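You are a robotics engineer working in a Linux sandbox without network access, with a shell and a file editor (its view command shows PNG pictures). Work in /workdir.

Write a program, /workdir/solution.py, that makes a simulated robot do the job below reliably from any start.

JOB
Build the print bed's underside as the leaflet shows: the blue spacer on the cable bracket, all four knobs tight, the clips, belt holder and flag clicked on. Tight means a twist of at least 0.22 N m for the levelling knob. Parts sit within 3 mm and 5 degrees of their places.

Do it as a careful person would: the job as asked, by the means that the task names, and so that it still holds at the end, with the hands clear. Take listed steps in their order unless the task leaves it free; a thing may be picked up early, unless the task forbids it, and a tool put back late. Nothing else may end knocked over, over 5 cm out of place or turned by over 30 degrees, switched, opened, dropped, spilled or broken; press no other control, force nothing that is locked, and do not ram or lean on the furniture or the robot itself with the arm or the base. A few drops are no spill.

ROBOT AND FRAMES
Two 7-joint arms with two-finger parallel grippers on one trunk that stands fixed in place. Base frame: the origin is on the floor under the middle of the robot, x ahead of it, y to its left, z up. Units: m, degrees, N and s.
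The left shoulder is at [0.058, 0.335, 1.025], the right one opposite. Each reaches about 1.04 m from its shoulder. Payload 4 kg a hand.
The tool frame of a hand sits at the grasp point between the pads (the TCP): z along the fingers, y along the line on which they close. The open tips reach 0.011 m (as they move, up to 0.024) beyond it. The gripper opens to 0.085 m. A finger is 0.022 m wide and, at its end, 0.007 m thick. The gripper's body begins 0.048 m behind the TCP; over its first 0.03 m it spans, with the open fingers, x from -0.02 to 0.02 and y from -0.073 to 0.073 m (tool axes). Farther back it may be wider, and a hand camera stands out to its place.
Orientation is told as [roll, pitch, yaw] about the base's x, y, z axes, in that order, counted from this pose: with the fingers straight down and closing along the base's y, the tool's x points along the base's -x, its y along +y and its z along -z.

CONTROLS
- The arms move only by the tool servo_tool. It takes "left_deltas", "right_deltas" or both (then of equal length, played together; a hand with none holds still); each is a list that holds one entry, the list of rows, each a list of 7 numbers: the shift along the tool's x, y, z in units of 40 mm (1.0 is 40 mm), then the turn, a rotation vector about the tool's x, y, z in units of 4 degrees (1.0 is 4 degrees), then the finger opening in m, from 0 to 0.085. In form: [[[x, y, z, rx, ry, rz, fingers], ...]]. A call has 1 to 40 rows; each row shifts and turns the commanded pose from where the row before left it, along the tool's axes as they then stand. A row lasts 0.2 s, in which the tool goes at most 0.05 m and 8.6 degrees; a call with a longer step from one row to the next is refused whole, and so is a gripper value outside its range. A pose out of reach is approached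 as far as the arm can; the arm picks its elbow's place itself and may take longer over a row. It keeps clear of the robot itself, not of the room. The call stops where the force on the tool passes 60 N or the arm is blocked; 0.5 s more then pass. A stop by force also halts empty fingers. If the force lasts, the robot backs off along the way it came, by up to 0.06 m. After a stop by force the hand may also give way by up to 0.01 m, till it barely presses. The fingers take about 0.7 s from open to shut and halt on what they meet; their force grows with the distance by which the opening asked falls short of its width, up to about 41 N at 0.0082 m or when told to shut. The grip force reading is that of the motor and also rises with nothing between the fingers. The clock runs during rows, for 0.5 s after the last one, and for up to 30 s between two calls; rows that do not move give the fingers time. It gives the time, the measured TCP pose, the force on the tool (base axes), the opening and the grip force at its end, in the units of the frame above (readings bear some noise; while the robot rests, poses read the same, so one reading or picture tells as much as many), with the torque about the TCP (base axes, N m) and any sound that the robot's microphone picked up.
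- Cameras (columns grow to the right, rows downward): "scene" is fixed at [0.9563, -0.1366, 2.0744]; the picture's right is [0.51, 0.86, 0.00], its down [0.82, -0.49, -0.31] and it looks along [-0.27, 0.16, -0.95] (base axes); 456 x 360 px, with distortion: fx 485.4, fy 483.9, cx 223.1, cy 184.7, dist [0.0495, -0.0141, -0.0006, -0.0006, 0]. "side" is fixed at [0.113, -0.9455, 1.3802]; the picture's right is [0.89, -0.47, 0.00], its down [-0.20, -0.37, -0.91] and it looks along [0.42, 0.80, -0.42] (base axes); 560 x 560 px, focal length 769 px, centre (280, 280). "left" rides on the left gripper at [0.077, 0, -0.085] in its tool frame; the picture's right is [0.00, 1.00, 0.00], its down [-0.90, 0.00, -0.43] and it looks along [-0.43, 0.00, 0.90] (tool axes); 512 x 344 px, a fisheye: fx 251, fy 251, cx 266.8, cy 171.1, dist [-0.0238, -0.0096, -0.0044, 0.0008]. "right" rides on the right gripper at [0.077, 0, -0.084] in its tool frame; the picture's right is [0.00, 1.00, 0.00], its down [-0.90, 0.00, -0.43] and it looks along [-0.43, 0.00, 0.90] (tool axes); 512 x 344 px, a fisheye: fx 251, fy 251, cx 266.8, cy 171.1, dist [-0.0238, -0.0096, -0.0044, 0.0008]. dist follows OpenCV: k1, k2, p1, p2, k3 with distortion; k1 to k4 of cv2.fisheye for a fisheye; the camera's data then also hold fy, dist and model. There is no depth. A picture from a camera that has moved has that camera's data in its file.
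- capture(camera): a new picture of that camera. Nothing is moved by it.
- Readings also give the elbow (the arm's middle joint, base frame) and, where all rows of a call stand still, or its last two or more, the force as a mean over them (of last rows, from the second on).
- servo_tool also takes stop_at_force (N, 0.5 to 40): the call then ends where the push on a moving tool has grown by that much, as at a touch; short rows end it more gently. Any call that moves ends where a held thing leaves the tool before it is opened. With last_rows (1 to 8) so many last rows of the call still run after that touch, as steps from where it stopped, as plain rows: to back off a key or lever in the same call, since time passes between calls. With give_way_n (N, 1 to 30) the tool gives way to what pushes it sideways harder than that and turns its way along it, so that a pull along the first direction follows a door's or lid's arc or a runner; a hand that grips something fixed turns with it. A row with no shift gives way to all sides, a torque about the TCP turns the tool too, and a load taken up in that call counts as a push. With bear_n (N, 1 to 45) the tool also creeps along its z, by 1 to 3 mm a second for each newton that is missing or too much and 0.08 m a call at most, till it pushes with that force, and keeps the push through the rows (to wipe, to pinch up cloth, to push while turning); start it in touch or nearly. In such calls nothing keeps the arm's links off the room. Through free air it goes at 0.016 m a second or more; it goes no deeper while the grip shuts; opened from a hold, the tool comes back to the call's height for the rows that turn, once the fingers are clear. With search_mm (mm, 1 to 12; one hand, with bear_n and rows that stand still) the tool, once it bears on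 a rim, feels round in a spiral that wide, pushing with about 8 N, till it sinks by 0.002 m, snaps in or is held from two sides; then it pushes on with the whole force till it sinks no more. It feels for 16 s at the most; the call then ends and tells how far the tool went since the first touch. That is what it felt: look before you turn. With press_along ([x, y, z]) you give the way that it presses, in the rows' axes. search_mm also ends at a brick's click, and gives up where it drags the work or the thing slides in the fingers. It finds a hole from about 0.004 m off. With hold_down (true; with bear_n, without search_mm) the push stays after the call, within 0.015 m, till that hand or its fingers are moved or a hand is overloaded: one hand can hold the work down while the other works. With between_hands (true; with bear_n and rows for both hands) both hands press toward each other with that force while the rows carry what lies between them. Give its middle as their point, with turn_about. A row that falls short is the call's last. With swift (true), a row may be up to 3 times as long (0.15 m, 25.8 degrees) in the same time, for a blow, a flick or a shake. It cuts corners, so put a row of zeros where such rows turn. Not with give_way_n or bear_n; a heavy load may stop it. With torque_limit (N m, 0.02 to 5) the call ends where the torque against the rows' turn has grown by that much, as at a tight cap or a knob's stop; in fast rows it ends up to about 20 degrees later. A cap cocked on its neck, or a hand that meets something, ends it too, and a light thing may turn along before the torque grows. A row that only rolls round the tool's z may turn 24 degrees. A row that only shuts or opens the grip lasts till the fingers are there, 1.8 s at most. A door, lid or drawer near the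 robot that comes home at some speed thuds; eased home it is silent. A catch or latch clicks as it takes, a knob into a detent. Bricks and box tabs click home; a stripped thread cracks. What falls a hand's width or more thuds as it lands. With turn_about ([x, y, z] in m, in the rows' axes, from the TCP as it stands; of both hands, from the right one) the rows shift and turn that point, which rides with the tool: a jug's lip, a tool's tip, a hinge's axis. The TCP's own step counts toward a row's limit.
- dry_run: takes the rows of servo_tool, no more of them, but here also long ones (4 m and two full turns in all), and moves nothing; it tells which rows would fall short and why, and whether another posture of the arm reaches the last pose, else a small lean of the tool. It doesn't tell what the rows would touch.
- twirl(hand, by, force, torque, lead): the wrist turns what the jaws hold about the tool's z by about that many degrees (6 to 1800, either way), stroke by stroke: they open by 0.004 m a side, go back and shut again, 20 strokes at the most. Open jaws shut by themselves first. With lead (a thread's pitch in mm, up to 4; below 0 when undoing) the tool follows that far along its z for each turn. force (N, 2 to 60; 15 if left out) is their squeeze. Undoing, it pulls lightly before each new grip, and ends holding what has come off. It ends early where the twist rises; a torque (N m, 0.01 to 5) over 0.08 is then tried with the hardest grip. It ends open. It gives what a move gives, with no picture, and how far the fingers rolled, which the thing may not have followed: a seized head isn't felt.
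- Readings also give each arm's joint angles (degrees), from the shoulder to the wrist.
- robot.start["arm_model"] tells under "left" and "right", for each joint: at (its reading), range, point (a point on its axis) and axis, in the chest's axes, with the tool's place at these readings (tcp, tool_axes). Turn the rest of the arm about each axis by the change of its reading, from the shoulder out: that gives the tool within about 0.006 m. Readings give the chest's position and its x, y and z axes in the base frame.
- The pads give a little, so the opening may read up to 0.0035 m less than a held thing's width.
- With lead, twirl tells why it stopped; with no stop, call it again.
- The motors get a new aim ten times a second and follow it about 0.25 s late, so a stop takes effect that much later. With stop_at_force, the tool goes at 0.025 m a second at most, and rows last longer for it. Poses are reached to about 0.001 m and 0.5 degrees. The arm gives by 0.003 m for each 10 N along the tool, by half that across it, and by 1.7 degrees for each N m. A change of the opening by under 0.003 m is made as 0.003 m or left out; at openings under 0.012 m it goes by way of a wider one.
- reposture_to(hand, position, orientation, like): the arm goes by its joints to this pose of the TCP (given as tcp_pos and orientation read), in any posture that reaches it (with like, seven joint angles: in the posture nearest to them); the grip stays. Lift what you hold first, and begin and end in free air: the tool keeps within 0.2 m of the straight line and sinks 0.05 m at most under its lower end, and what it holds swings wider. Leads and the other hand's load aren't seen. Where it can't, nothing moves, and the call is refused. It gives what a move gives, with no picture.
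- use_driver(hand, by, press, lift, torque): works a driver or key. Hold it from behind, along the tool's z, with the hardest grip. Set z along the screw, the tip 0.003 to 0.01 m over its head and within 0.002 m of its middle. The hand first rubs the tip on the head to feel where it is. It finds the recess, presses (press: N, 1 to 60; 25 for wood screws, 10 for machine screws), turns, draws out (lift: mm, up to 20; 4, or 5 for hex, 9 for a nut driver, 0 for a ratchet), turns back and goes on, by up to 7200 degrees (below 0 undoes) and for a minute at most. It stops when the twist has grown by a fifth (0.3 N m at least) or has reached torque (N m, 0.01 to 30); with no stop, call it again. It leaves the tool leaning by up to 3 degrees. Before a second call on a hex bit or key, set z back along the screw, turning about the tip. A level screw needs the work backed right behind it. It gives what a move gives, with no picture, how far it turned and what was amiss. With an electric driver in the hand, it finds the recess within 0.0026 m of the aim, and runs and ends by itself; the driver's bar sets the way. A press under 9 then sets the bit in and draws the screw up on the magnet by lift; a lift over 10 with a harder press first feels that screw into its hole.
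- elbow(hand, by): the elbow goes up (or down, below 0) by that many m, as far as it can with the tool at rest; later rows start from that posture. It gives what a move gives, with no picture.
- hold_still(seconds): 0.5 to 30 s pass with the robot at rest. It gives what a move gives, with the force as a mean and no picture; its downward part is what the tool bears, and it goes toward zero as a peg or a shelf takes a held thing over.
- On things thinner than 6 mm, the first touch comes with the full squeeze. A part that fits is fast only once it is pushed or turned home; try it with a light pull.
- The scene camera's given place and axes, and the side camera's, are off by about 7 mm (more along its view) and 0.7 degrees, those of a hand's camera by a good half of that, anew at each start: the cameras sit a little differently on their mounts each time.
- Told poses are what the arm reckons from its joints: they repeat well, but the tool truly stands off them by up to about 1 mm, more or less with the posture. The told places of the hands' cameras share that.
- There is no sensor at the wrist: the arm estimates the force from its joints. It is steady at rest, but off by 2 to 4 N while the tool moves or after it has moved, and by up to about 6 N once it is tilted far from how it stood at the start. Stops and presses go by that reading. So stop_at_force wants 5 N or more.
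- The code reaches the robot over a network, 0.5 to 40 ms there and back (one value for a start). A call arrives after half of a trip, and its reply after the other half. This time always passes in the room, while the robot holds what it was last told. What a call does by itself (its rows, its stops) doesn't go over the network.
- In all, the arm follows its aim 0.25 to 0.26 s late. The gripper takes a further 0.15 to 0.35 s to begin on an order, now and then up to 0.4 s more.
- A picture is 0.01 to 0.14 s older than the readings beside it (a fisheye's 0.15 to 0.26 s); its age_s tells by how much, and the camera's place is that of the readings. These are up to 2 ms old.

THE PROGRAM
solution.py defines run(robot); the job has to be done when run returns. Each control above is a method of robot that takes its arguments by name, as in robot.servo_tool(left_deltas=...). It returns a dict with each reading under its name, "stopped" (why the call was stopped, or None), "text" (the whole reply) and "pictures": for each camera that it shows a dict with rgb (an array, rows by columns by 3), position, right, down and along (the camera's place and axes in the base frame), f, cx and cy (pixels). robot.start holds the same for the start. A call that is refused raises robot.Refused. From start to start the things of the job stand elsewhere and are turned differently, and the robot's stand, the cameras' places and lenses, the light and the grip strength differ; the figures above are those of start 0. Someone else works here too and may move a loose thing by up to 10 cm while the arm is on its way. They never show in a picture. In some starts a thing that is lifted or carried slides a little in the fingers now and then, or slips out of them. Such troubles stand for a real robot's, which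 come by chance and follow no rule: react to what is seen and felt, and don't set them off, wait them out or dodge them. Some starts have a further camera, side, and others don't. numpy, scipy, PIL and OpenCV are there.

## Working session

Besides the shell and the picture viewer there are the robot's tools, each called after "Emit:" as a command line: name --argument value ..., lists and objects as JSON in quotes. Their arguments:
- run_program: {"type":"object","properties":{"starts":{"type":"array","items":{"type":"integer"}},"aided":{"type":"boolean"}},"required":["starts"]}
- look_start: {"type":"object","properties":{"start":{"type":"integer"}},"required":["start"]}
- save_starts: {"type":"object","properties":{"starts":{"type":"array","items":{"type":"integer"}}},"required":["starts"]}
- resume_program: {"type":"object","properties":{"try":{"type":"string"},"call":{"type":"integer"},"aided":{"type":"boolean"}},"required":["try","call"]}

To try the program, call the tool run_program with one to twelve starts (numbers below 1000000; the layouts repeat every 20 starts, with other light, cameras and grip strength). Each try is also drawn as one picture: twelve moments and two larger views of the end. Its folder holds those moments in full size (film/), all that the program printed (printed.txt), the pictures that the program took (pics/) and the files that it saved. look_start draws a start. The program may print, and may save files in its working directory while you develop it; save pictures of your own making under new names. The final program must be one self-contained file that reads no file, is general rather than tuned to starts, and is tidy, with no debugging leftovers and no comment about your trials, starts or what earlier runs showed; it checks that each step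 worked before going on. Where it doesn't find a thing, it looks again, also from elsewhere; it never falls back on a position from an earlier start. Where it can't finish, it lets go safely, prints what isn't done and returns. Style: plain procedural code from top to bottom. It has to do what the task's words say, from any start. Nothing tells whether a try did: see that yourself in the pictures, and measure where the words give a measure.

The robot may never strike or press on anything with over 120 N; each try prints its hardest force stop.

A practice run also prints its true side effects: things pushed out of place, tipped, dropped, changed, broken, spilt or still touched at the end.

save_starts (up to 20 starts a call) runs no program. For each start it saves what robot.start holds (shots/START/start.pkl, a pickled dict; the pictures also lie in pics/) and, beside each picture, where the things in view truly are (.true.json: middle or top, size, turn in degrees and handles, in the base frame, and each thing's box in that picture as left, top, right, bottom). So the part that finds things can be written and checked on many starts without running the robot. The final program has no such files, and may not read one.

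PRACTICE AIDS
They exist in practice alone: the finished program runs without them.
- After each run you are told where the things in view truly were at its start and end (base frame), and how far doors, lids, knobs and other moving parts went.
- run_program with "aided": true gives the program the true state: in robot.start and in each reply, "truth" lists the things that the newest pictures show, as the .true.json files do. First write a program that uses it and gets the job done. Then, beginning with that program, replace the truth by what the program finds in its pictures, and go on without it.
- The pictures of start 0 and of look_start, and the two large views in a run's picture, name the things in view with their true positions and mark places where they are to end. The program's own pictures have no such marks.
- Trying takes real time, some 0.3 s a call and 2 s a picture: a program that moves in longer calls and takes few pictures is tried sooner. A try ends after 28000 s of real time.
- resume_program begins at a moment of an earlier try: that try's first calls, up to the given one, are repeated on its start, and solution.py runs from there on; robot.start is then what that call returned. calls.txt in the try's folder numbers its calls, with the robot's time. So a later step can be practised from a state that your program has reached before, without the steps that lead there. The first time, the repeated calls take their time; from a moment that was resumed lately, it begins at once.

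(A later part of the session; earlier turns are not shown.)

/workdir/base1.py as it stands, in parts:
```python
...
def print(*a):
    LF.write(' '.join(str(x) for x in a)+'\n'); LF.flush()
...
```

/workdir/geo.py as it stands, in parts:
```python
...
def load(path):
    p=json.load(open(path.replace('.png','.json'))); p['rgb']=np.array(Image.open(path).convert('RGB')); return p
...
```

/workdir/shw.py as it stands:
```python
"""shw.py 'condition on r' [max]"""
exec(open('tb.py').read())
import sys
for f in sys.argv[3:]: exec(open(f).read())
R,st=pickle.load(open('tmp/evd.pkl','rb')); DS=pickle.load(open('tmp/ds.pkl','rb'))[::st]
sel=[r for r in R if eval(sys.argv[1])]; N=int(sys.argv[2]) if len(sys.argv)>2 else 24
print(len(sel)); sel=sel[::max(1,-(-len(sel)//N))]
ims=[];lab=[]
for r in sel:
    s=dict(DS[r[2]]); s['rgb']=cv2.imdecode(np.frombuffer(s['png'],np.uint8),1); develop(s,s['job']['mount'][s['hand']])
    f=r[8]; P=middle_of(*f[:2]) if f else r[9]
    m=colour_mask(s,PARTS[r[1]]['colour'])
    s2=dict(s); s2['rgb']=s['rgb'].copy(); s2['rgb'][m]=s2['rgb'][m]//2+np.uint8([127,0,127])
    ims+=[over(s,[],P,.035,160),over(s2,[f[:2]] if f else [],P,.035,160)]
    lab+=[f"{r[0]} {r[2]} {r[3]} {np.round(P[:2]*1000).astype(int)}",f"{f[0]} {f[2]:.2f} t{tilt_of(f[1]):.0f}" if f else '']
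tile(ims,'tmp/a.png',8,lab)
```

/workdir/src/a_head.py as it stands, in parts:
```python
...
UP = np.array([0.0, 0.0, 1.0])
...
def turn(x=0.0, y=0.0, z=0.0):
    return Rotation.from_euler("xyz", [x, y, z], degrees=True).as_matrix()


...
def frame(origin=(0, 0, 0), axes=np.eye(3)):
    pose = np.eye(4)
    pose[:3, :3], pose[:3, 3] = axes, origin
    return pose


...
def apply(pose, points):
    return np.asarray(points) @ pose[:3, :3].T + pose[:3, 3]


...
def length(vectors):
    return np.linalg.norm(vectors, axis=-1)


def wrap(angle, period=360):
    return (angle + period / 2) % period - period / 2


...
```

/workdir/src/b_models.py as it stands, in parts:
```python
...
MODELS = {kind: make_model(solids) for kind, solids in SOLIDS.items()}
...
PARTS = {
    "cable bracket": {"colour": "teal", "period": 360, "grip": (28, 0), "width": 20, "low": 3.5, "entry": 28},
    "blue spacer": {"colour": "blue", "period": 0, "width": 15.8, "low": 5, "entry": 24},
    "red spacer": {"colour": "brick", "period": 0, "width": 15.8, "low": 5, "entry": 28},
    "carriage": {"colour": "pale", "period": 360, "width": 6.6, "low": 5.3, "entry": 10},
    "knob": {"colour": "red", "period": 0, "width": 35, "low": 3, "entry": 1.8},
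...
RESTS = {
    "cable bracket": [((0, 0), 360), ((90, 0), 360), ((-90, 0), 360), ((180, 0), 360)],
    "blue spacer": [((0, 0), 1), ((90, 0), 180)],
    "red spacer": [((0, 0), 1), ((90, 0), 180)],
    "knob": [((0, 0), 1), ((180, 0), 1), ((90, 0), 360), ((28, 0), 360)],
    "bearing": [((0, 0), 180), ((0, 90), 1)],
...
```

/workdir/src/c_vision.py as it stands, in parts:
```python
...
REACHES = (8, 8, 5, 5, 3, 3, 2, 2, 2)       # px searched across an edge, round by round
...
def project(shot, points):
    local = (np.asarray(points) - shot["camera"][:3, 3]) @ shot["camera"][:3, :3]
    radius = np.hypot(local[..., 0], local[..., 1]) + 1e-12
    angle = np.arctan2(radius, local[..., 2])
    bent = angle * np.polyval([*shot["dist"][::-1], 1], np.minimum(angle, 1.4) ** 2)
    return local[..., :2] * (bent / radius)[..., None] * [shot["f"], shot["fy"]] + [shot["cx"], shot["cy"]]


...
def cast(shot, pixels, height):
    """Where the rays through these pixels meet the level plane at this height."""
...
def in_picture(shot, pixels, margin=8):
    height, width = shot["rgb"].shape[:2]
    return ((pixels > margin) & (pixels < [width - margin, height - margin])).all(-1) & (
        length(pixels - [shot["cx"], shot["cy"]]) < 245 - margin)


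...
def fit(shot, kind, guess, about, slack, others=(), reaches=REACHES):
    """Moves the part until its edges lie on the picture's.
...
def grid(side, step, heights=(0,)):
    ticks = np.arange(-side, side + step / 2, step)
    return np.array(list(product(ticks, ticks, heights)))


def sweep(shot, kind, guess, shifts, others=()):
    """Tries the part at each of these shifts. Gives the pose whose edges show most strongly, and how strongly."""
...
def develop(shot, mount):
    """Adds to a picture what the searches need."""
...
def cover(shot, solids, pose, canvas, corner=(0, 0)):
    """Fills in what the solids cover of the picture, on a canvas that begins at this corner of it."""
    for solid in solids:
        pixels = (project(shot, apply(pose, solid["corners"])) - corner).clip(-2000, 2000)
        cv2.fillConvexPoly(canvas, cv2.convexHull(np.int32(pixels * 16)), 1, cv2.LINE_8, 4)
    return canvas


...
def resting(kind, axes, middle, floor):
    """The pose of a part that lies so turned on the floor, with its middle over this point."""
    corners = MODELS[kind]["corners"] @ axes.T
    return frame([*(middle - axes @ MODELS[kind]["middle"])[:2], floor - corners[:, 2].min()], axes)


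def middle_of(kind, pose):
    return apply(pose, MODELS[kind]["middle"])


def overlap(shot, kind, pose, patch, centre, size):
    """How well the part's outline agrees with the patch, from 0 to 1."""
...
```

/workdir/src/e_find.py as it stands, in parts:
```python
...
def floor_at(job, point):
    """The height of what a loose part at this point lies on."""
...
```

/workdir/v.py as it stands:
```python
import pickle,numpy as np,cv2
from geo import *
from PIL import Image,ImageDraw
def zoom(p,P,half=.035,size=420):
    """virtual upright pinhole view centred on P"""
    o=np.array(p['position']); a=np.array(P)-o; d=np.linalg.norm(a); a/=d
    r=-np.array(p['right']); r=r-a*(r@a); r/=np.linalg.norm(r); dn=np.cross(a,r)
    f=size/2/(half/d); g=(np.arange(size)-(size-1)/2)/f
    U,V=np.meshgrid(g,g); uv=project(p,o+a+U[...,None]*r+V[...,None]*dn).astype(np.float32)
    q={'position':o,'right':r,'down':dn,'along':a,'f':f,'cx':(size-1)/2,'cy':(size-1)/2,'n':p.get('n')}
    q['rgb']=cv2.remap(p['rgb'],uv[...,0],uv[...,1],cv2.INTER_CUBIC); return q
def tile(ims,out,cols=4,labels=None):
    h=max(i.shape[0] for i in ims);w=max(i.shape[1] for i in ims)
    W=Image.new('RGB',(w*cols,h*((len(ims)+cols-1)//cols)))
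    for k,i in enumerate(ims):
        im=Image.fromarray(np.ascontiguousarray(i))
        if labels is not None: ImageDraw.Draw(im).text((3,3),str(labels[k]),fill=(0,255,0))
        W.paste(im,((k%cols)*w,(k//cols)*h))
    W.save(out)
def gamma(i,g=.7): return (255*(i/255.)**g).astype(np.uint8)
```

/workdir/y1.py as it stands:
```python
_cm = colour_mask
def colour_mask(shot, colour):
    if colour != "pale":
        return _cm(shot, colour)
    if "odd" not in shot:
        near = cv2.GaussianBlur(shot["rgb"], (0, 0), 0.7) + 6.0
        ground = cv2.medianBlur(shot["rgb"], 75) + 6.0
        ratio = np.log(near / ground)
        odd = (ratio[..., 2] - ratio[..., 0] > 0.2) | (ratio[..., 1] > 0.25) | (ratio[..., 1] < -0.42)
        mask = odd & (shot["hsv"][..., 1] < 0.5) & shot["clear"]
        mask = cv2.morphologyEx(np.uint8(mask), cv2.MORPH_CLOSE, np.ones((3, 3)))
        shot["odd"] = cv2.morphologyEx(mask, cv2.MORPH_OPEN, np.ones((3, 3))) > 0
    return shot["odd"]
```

View /workdir/tmp/a.png

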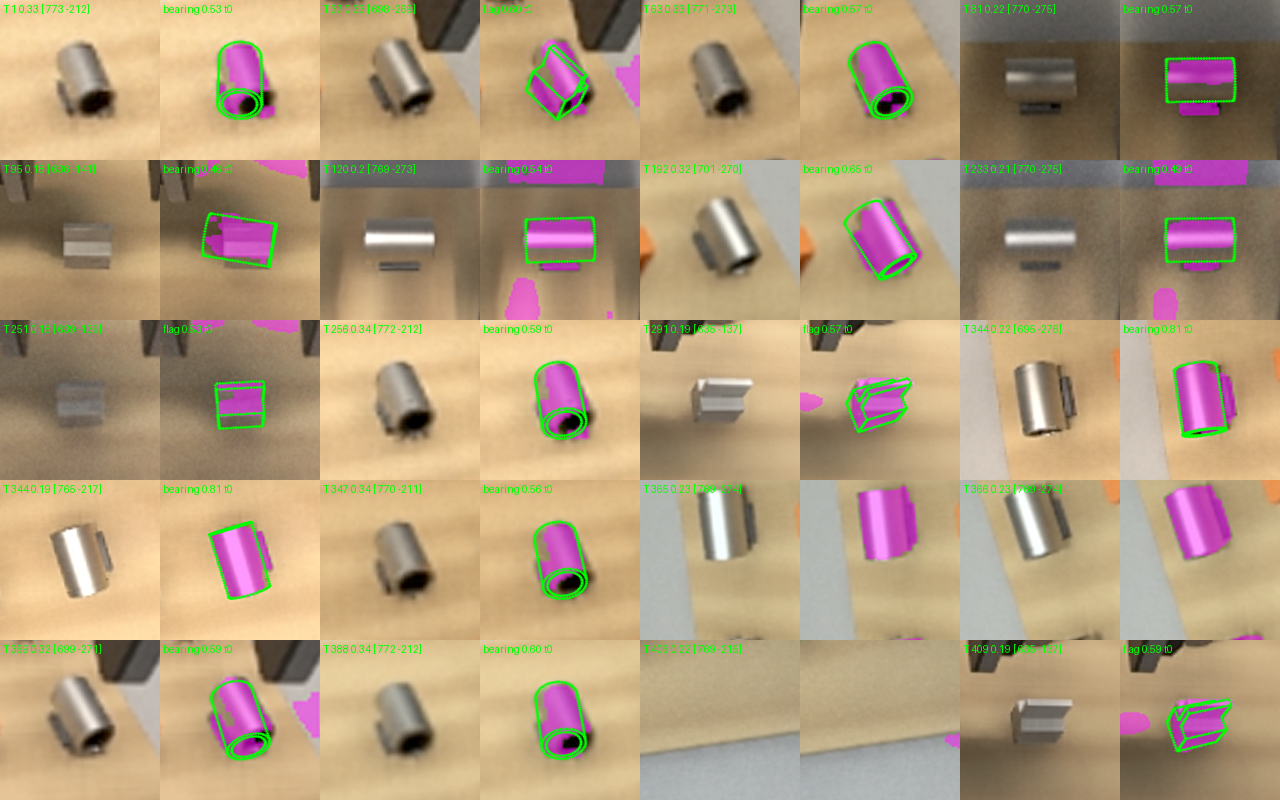

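```bash
cd /workdir && cat >> y1.py <<'EOF'


def explain(shot, kind, patch, pixels, floor_at):
    centre, model = pixels.mean(0), MODELS[kind]
    floor = floor_at(cast(shot, centre, floor_at(None) + 0.015))
    scale = shot["f"] / length(cast(shot, centre, floor) - shot["camera"][:3, 3])
    span = length(np.ptp(model["corners"], axis=0)) * scale
    if scale < 500 or not 0.06 < len(pixels) / span ** 2 < 0.8:
        return 0.0, None
    guesses = []
    for rest, period in RESTS[kind]:
        for yaw in range(0, period, 12):
            axes = turn(z=yaw) @ turn(*rest)
            height = middle_of(kind, resting(kind, axes, UP, floor))[2]
            pose = resting(kind, axes, cast(shot, centre, height), floor)
            guesses.append((overlap(shot, kind, pose, patch, centre, int(span)) - 0.08 * any(rest), rest, pose))
    guesses.sort(key=lambda guess: -guess[0])
    starts = []
    for share, rest, guess in guesses[:16]:
        if share > max(0.3, guesses[0][0] - 0.15):
            pose, strength = sweep(shot, kind, guess, grid(0.004, 0.001))
            starts.append((share + strength, rest, pose))
    best = (0.0, None)
    for _, rest, guess in sorted(starts, key=lambda start: -start[0])[:4]:
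        slack = [3, 3, PARTS[kind].get("raised", 0.3), 0.1, 0.1, 10]
        pose, support = fit(shot, kind, guess, frame(middle_of(kind, guess)), slack, reaches=REACHES[3:])
        merit = (overlap(shot, kind, pose, patch, centre, int(span)) + support) / 2 - 0.06 * any(rest)
        best = max(best, (merit, pose), key=lambda found: found[0])
    return best
EOF
python evd.py pale,yellow,red,orange 1 y1.py | cut -c1-200;  python shw.py "r[0]=='T' and r[4] and (not r[5] or length(r[6][:2])>3.5 or r[4]<.55 or abs(r[7])>6)" 28 y1.py
```

```text
time/shot 0.77
knob         near  n 107 miss   7 wrong   0 merit p5/50 0.65 0.69 <.5: 0 err p50/95 0.8 2.4 >3.5: 0 yaw>5: 0
knob         far   n 255 miss   1 wrong   0 merit p5/50 0.66 0.69 <.5: 0 err p50/95 0.8 2.7 >3.5: 7 yaw>5: 0
   false 17 [(700, -125, 1, 0.72), (750, -150, 2, 0.71), (725, -100, 1, 0.71), (825, -150, 2, 0.7), (725, -50, 3, 0.69), (1100, 325, 1, 0.57), (625, 0, 1, 0.57), (725, 25, 1, 0.56), (625, -25, 1, 0.54
bearing      near  n  40 miss   4 wrong   0 merit p5/50 0.60 0.78 <.5: 0 err p50/95 1.1 3.0 >3.5: 2 yaw>5: 0
bearing      far   n  41 miss   5 wrong   0 merit p5/50 0.57 0.67 <.5: 0 err p50/95 2.2 4.1 >3.5: 4 yaw>5: 1
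   false 328 [(750, -275, 2, 0.86), (825, -200, 2, 0.84), (550, 350, 3, 0.83), (875, 325, 1, 0.83), (825, -275, 2, 0.8), (500, 50, 4, 0.78), (700, -200, 2, 0.78), (800, 150, 13, 0.74), (825, 225, 36, 
clip         near  n  57 miss   7 wrong   1 merit p5/50 0.74 0.83 <.5: 0 err p50/95 0.9 1.7 >3.5: 0 yaw>5: 0
clip         far   n 107 miss   2 wrong   0 merit p5/50 0.73 0.80 <.5: 0 err p50/95 0.8 1.8 >3.5: 0 yaw>5: 0
   false 16 [(750, -200, 2, 0.87), (700, -275, 1, 0.8), (675, 25, 3, 0.66), (650, 100, 3, 0.64), (675, 50, 1, 0.63), (725, 100, 2, 0.61), (650, 125, 1, 0.61), (725, 125, 1, 0.54), (700, -225, 1, 0.52)
flag         near  n  25 miss   0 wrong   0 merit p5/50 0.70 0.84 <.5: 0 err p50/95 0.8 2.3 >3.5: 0 yaw>5: 0
flag         far   n  58 miss   0 wrong   0 merit p5/50 0.76 0.86 <.5: 0 err p50/95 0.9 2.5 >3.5: 0 yaw>5: 0
   false 245 [(775, -225, 18, 0.78), (675, -150, 1, 0.72), (800, 150, 14, 0.7), (825, 225, 63, 0.69), (775, -200, 21, 0.67), (700, -275, 22, 0.67), (775, -275, 22, 0.63), (725, -100, 1, 0.62), (825, 1
belt holder  near  n  17 miss   0 wrong   0 merit p5/50 0.68 0.83 <.5: 0 err p50/95 0.7 2.7 >3.5: 0 yaw>5: 0
belt holder  far   n  68 miss   4 wrong   0 merit p5/50 0.76 0.86 <.5: 0 err p50/95 0.8 2.6 >3.5: 0 yaw>5: 0
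   false 20 [(675, 225, 7, 0.9), (675, -75, 2, 0.9), (575, -50, 1, 0.84), (700, 75, 9, 0.59), (700, 100, 1, 0.51)]
17
```

View /workdir/tmp/a.png

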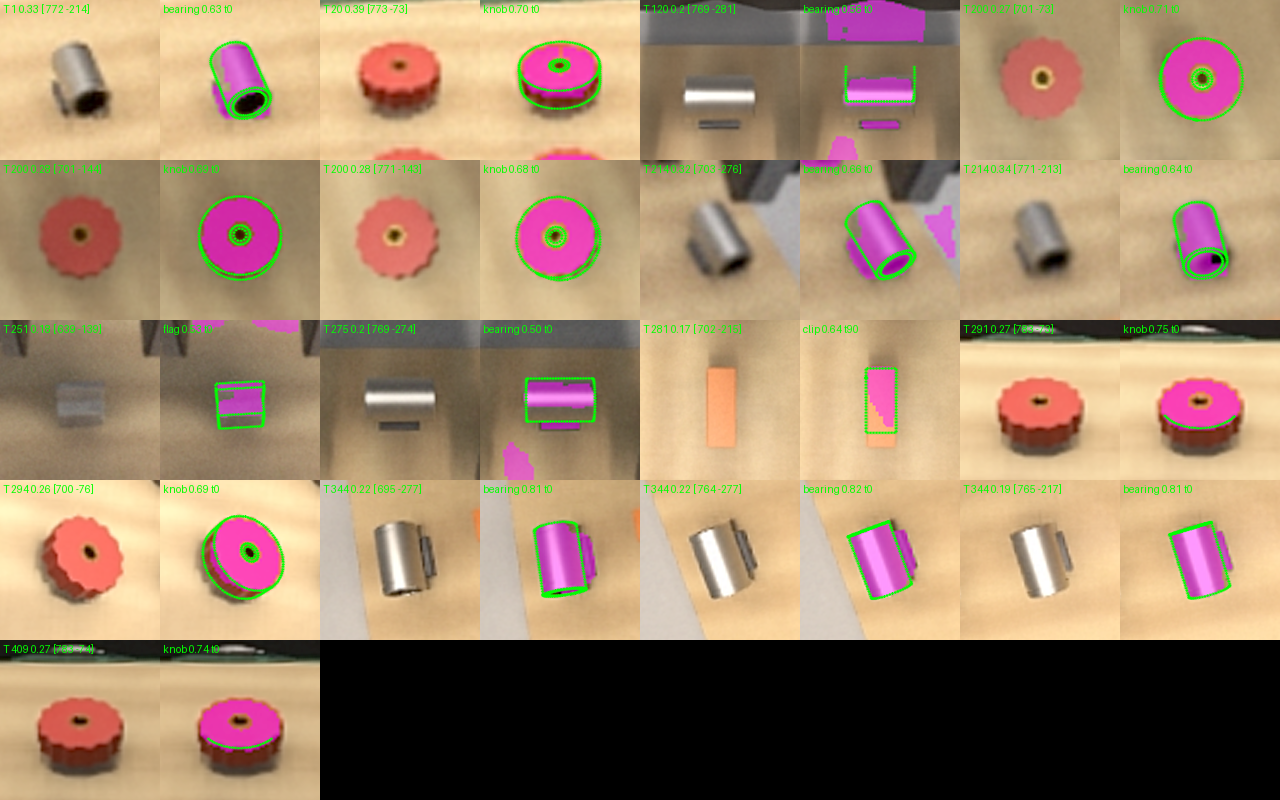

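```bash
cd /workdir && python shw.py "r[0]=='T' and not r[4]" 32 y1.py; cp tmp/a.png tmp/b.png; python shw.py "r[0]=='F' and r[4]>.6 and r[1] in ('bearing','flag','clip') and not any(length(r[6][:2]-p)<14 for p in [(829,224),(769,-213),(769,-273),(701,-273)])" 32 y1.py
```

```text
30Traceback (most recent call last):
  File "/workdir/shw.py", line 6, in <module>
    sel=[r for r in R if eval(sys.argv[1])]; N=int(sys.argv[2]) if len(sys.argv)>2 else 24
                         ~~~~^^^^^^^^^^^^^
  File "<string>", line 1, in <module>
  File "<string>", line 1, in <genexpr>
NameError: name 'r' is not defined. Did you mean: 'R'?
```

View /workdir/tmp/b.png

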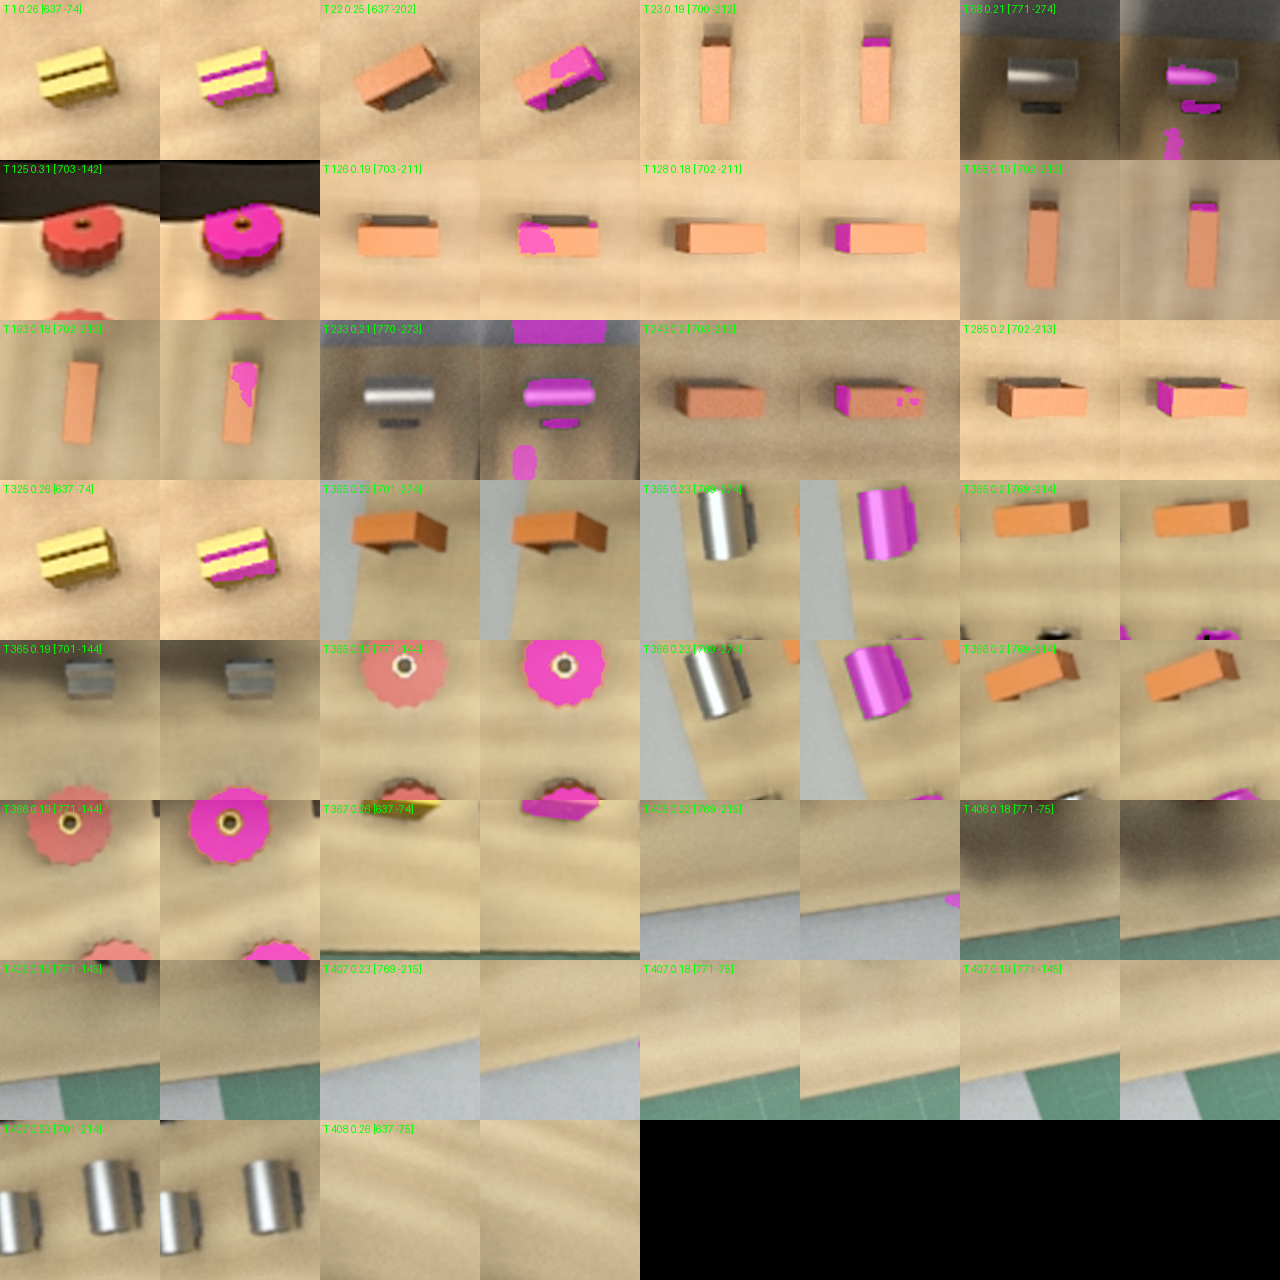

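View /workdir/tmp/a.png

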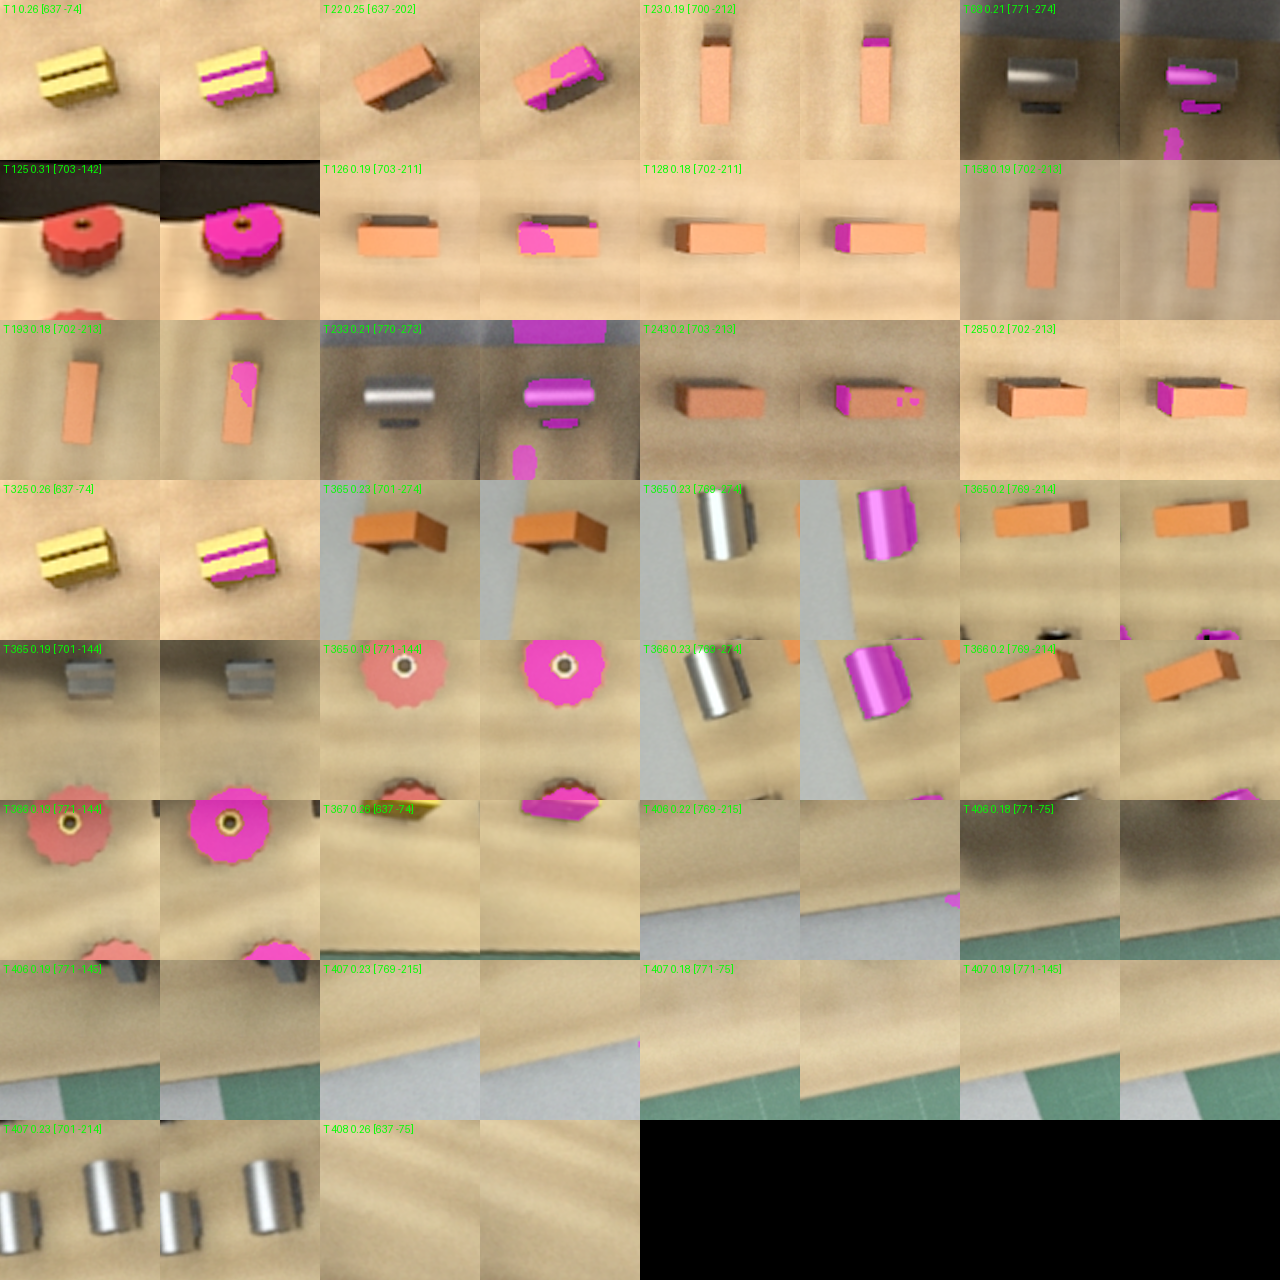

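```bash
cd /workdir && python - <<'EOF'
import pickle
DS=pickle.load(open('tmp/ds.pkl','rb'))
DS=[d for d in DS if not d['run'].startswith('014')]
pickle.dump(DS,open('tmp/ds.pkl','wb')); print(len(DS))
EOF
sed -i "s/sel=\[r for r in R if eval(sys.argv\[1\])\]/sel=list(filter(eval('lambda r: '+sys.argv[1]),R))/" shw.py
cat > t7.py <<'EOF'
exec(open('tb.py').read())
import collections
DS=pickle.load(open('tmp/ds.pkl','rb'))
st=collections.defaultdict(list)
for d in DS:
    s=dict(d); s['rgb']=cv2.imdecode(np.frombuffer(s['png'],np.uint8),1); develop(s,s['job']['mount'][s['hand']])
    for k,M in s['there']:
        if k in('carriage','bearing','flag'): continue
        px=project(s,apply(M,MODELS[k]['corners']))
        if not(in_picture(s,px).all() and s['clear'][tuple(np.int32(px).T[::-1])].all()) or length(M[:3,3]-s['camera'][:3,3])>.3: continue
        m=cover(s,MODELS[k]['solids'],M,np.zeros(s['clear'].shape,np.uint8))
        inn=cv2.erode(m,np.ones((5,5)))>0; ring=(cv2.dilate(m,np.ones((21,21)))>0)&(cv2.dilate(m,np.ones((11,11)))==0)&s['clear']
        if inn.sum()<30: continue
        h=s['hsv'][inn].copy(); h[:,0]=wrap(h[:,0]-90)+90; low=h[h[:,1]<=np.percentile(h[:,1],40)]
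        st[k].append([*np.median(low,0),*np.median(h,0),*np.median(s['hsv'][ring],0)])
for k,v in st.items():
    v=np.array(v); print(k,len(v))
    for q in (0,3,50,97,100): print('  ',q,np.round(np.percentile(v,q,axis=0),2))
    if k in('clip','belt holder'):
        print(np.round(v[np.argsort(v[:,1])[:10]][:,[0,1,2,6,7,8]],2))
EOF
python t7.py
```

```text
326
red spacer 145
   0 [12.46  0.63  0.33 12.34  0.64  0.31 30.98  0.34  0.38]
   3 [12.64  0.68  0.44 12.74  0.69  0.35 31.5   0.36  0.42]
   50 [14.24  0.73  0.72 14.26  0.76  0.56 34.64  0.42  0.67]
   97 [15.93  0.78  0.98 15.65  0.87  0.87 39.74  0.49  0.91]
   100 [17.96  0.8   1.   16.08  0.89  0.98 40.51  0.49  0.98]
belt holder 67
   0 [42.49  0.53  0.39 41.06  0.6   0.31 32.26  0.36  0.55]
   3 [42.71  0.62  0.5  41.61  0.63  0.36 32.49  0.37  0.56]
   50 [45.89  0.72  0.88 44.27  0.75  0.7  34.15  0.43  0.72]
   97 [50.84  0.78  0.99 48.5   0.85  0.92 39.24  0.49  0.91]
   100 [56.42  0.8   1.   49.41  0.85  0.99 39.61  0.5   0.94]
[[51.41  0.53  0.99 33.6   0.43  0.89]
 [56.42  0.57  1.   34.05  0.43  0.91]
 [47.76  0.62  0.99 32.67  0.43  0.83]
 [46.35  0.62  0.85 37.59  0.41  0.68]
 [46.22  0.62  0.9  37.34  0.41  0.72]
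 [47.44  0.62  0.9  35.77  0.43  0.74]
 [46.45  0.63  0.95 37.52  0.41  0.77]
 [45.5   0.63  0.84 33.7   0.38  0.66]
 [49.47  0.64  0.92 34.18  0.42  0.79]
 [44.24  0.65  0.92 34.04  0.4   0.74]]
knob 274
   0 [ 1.27  0.5   0.37  1.96  0.52  0.39 31.69  0.35  0.41]
   3 [ 2.62  0.54  0.64  2.71  0.56  0.58 32.36  0.37  0.55]
   50 [ 4.98  0.68  0.84  5.02  0.7   0.83 34.12  0.42  0.77]
   97 [ 6.61  0.76  0.99  6.48  0.77  0.99 39.64  0.49  0.96]
   100 [12.3   0.78  1.    7.18  0.79  1.   40.73  0.5   1.  ]
clip 116
   0 [18.59  0.53  0.43 18.9   0.54  0.43 31.17  0.35  0.42]
   3 [19.    0.59  0.52 19.22  0.61  0.51 32.    0.39  0.44]
   50 [21.66  0.72  0.85 21.56  0.74  0.83 34.02  0.44  0.69]
   97 [23.73  0.8   1.   23.28  0.81  1.   37.6   0.5   0.87]
   100 [24.    0.81  1.   23.99  0.84  1.   38.27  0.5   0.89]
[[22.48  0.53  0.99 33.49  0.41  0.87]
 [23.44  0.57  1.   32.59  0.41  0.89]
 [22.6   0.58  1.   33.97  0.42  0.86]
 [22.03  0.59  0.96 33.21  0.44  0.81]
 [23.05  0.6   1.   32.5   0.42  0.86]
 [19.62  0.6   0.82 33.46  0.35  0.65]
 [23.53  0.6   1.   32.37  0.41  0.87]
 [21.79  0.6   0.9  37.43  0.39  0.71]
 [18.71  0.6   0.77 33.68  0.39  0.62]
 [23.1   0.6   1.   33.83  0.42  0.84]]
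blue spacer 25
   0 [216.93   0.44   0.19 216.89   0.52   0.21  31.75   0.35   0.39]
   3 [217.08   0.46   0.2  217.01   0.53   0.24  31.79   0.36   0.41]
   50 [218.35   0.55   0.29 218.63   0.61   0.45  34.73   0.41   0.7 ]
   97 [221.23   0.61   0.8  220.69   0.67   0.67  39.59   0.49   0.92]
   100 [221.32   0.62   0.81 221.23   0.7    0.68  39.62   0.49   0.97]
cable bracket 10
   0 [27.    0.13  0.26 32.14  0.46  0.29 33.08  0.36  0.33]
   3 [27.38  0.13  0.26 32.24  0.46  0.29 33.1   0.36  0.33]
   50 [180.79   0.49   0.3  181.5    0.56   0.36  35.13   0.41   0.41]
   97 [186.41   0.54   0.61 186.52   0.62   0.8   41.15   0.48   0.82]
   100 [186.9    0.54   0.62 186.98   0.62   0.81  41.39   0.48   0.84]
```

```bash
cd /workdir && cat > t7.py <<'EOF'
exec(open('tb.py').read())
R,st=pickle.load(open('tmp/evd.pkl','rb')); DS=pickle.load(open('tmp/ds.pkl','rb'))[::st]
import collections
G=collections.defaultdict(list); last=None
for r in R:
    if r[1] not in('bearing','flag') or not r[8] or r[2]>=len(DS) or r[4]<.5: continue
    if last!=r[2]:
        s=dict(DS[r[2]]); s['rgb']=cv2.imdecode(np.frombuffer(s['png'],np.uint8),1); develop(s,s['job']['mount'][s['hand']]); last=r[2]
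    k,M,me=r[8]
    m=cover(s,MODELS[k]['solids'],M,np.zeros(s['clear'].shape,np.uint8))
    px=project(s,apply(M,MODELS[k]['corners']))
    if not(in_picture(s,px).all() and s['clear'][tuple(np.int32(px).T[::-1])].all()): continue
    inn=cv2.erode(m,np.ones((5,5)))>0; ring=(cv2.dilate(m,np.ones((19,19)))>0)&(cv2.dilate(m,np.ones((7,7)))==0)&s['clear']
    if inn.sum()<10: continue
    v=s['hsv'][inn][:,2]; h=s['hsv'][ring]; g=np.median(h[:,2])
    wood=((h[:,0]>24)&(h[:,0]<48)&(h[:,1]>.25)&(h[:,1]<.58)).mean()
    grey=s['hsv'][inn][:,1]<.3
    vv=v[grey] if grey.sum()>5 else v
    P=middle_of(k,M)*1000
    cl='T' if r[0]=='T' else 'riser' if length(P[:2]-(829,224))<14 else 'cradle' if any(length(P[:2]-p)<14 for p in [(769,-213),(769,-273),(701,-273)]) else 'other'
    G[k,cl].append([me,(np.percentile(v,95)-np.percentile(v,5))/g,np.percentile(vv,90)/g,np.percentile(vv,90)/np.percentile(vv,10),wood])
for k in sorted(G):
    v=np.array(G[k]); print(k,len(v))
    for q in (0,5,50,95,100): print('  ',q,np.round(np.percentile(v,q,axis=0),2))
EOF
python t7.py
```

```text
('bearing', 'T') 52
   0 [0.5  0.64 0.7  1.34 0.76]
   5 [0.57 0.69 0.71 1.52 0.92]
   50 [0.7  1.02 1.27 2.55 1.  ]
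   95 [0.83 1.66 2.11 4.3  1.  ]
   100 [0.87 1.89 2.44 4.78 1.  ]
('bearing', 'cradle') 10
   0 [0.5  0.14 0.61 1.11 1.  ]
   5 [0.51 0.15 0.61 1.13 1.  ]
   50 [0.54 0.44 0.68 1.32 1.  ]
   95 [0.59 0.67 0.79 1.52 1.  ]
   100 [0.59 0.7  0.8  1.54 1.  ]
('bearing', 'other') 59
   0 [0.5  0.03 0.26 1.02 0.  ]
   5 [0.5  0.04 0.6  1.04 0.  ]
   50 [0.53 0.54 0.9  1.72 0.37]
   95 [0.61 0.98 2.15 3.9  0.94]
   100 [0.64 1.21 2.22 4.81 0.98]
('bearing', 'riser') 23
   0 [0.56 0.15 0.72 1.03 0.66]
   5 [0.57 0.21 0.73 1.03 0.68]
   50 [0.63 0.26 0.77 1.07 0.71]
   95 [0.72 0.34 0.82 1.11 0.73]
   100 [0.74 0.44 0.85 1.14 0.74]
('flag', 'T') 72
   0 [0.53 0.22 0.81 1.18 1.  ]
   5 [0.76 0.29 0.93 1.24 1.  ]
   50 [0.85 0.6  1.09 1.58 1.  ]
   95 [0.9  0.75 1.29 2.02 1.  ]
   100 [0.91 0.82 1.33 2.18 1.  ]
('flag', 'cradle') 61
   0 [0.5  0.06 0.38 1.07 1.  ]
   5 [0.51 0.11 0.57 1.09 1.  ]
   50 [0.58 0.22 0.67 1.16 1.  ]
   95 [0.66 0.41 0.75 1.28 1.  ]
   100 [0.67 0.46 0.77 1.9  1.  ]
('flag', 'other') 26
   0 [0.5  0.09 0.59 1.06 0.  ]
   5 [0.5  0.32 0.62 1.12 0.  ]
   50 [0.55 0.55 0.81 1.51 0.46]
   95 [0.69 0.85 2.05 2.73 0.8 ]
   100 [0.7  0.95 2.17 3.12 0.81]
('flag', 'riser') 44
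   0 [0.5  0.04 0.71 1.02 0.65]
   5 [0.51 0.05 0.71 1.03 0.66]
   50 [0.56 0.23 0.76 1.08 0.82]
   95 [0.65 0.5  0.84 1.18 0.93]
   100 [0.69 0.66 0.88 1.47 0.94]
```

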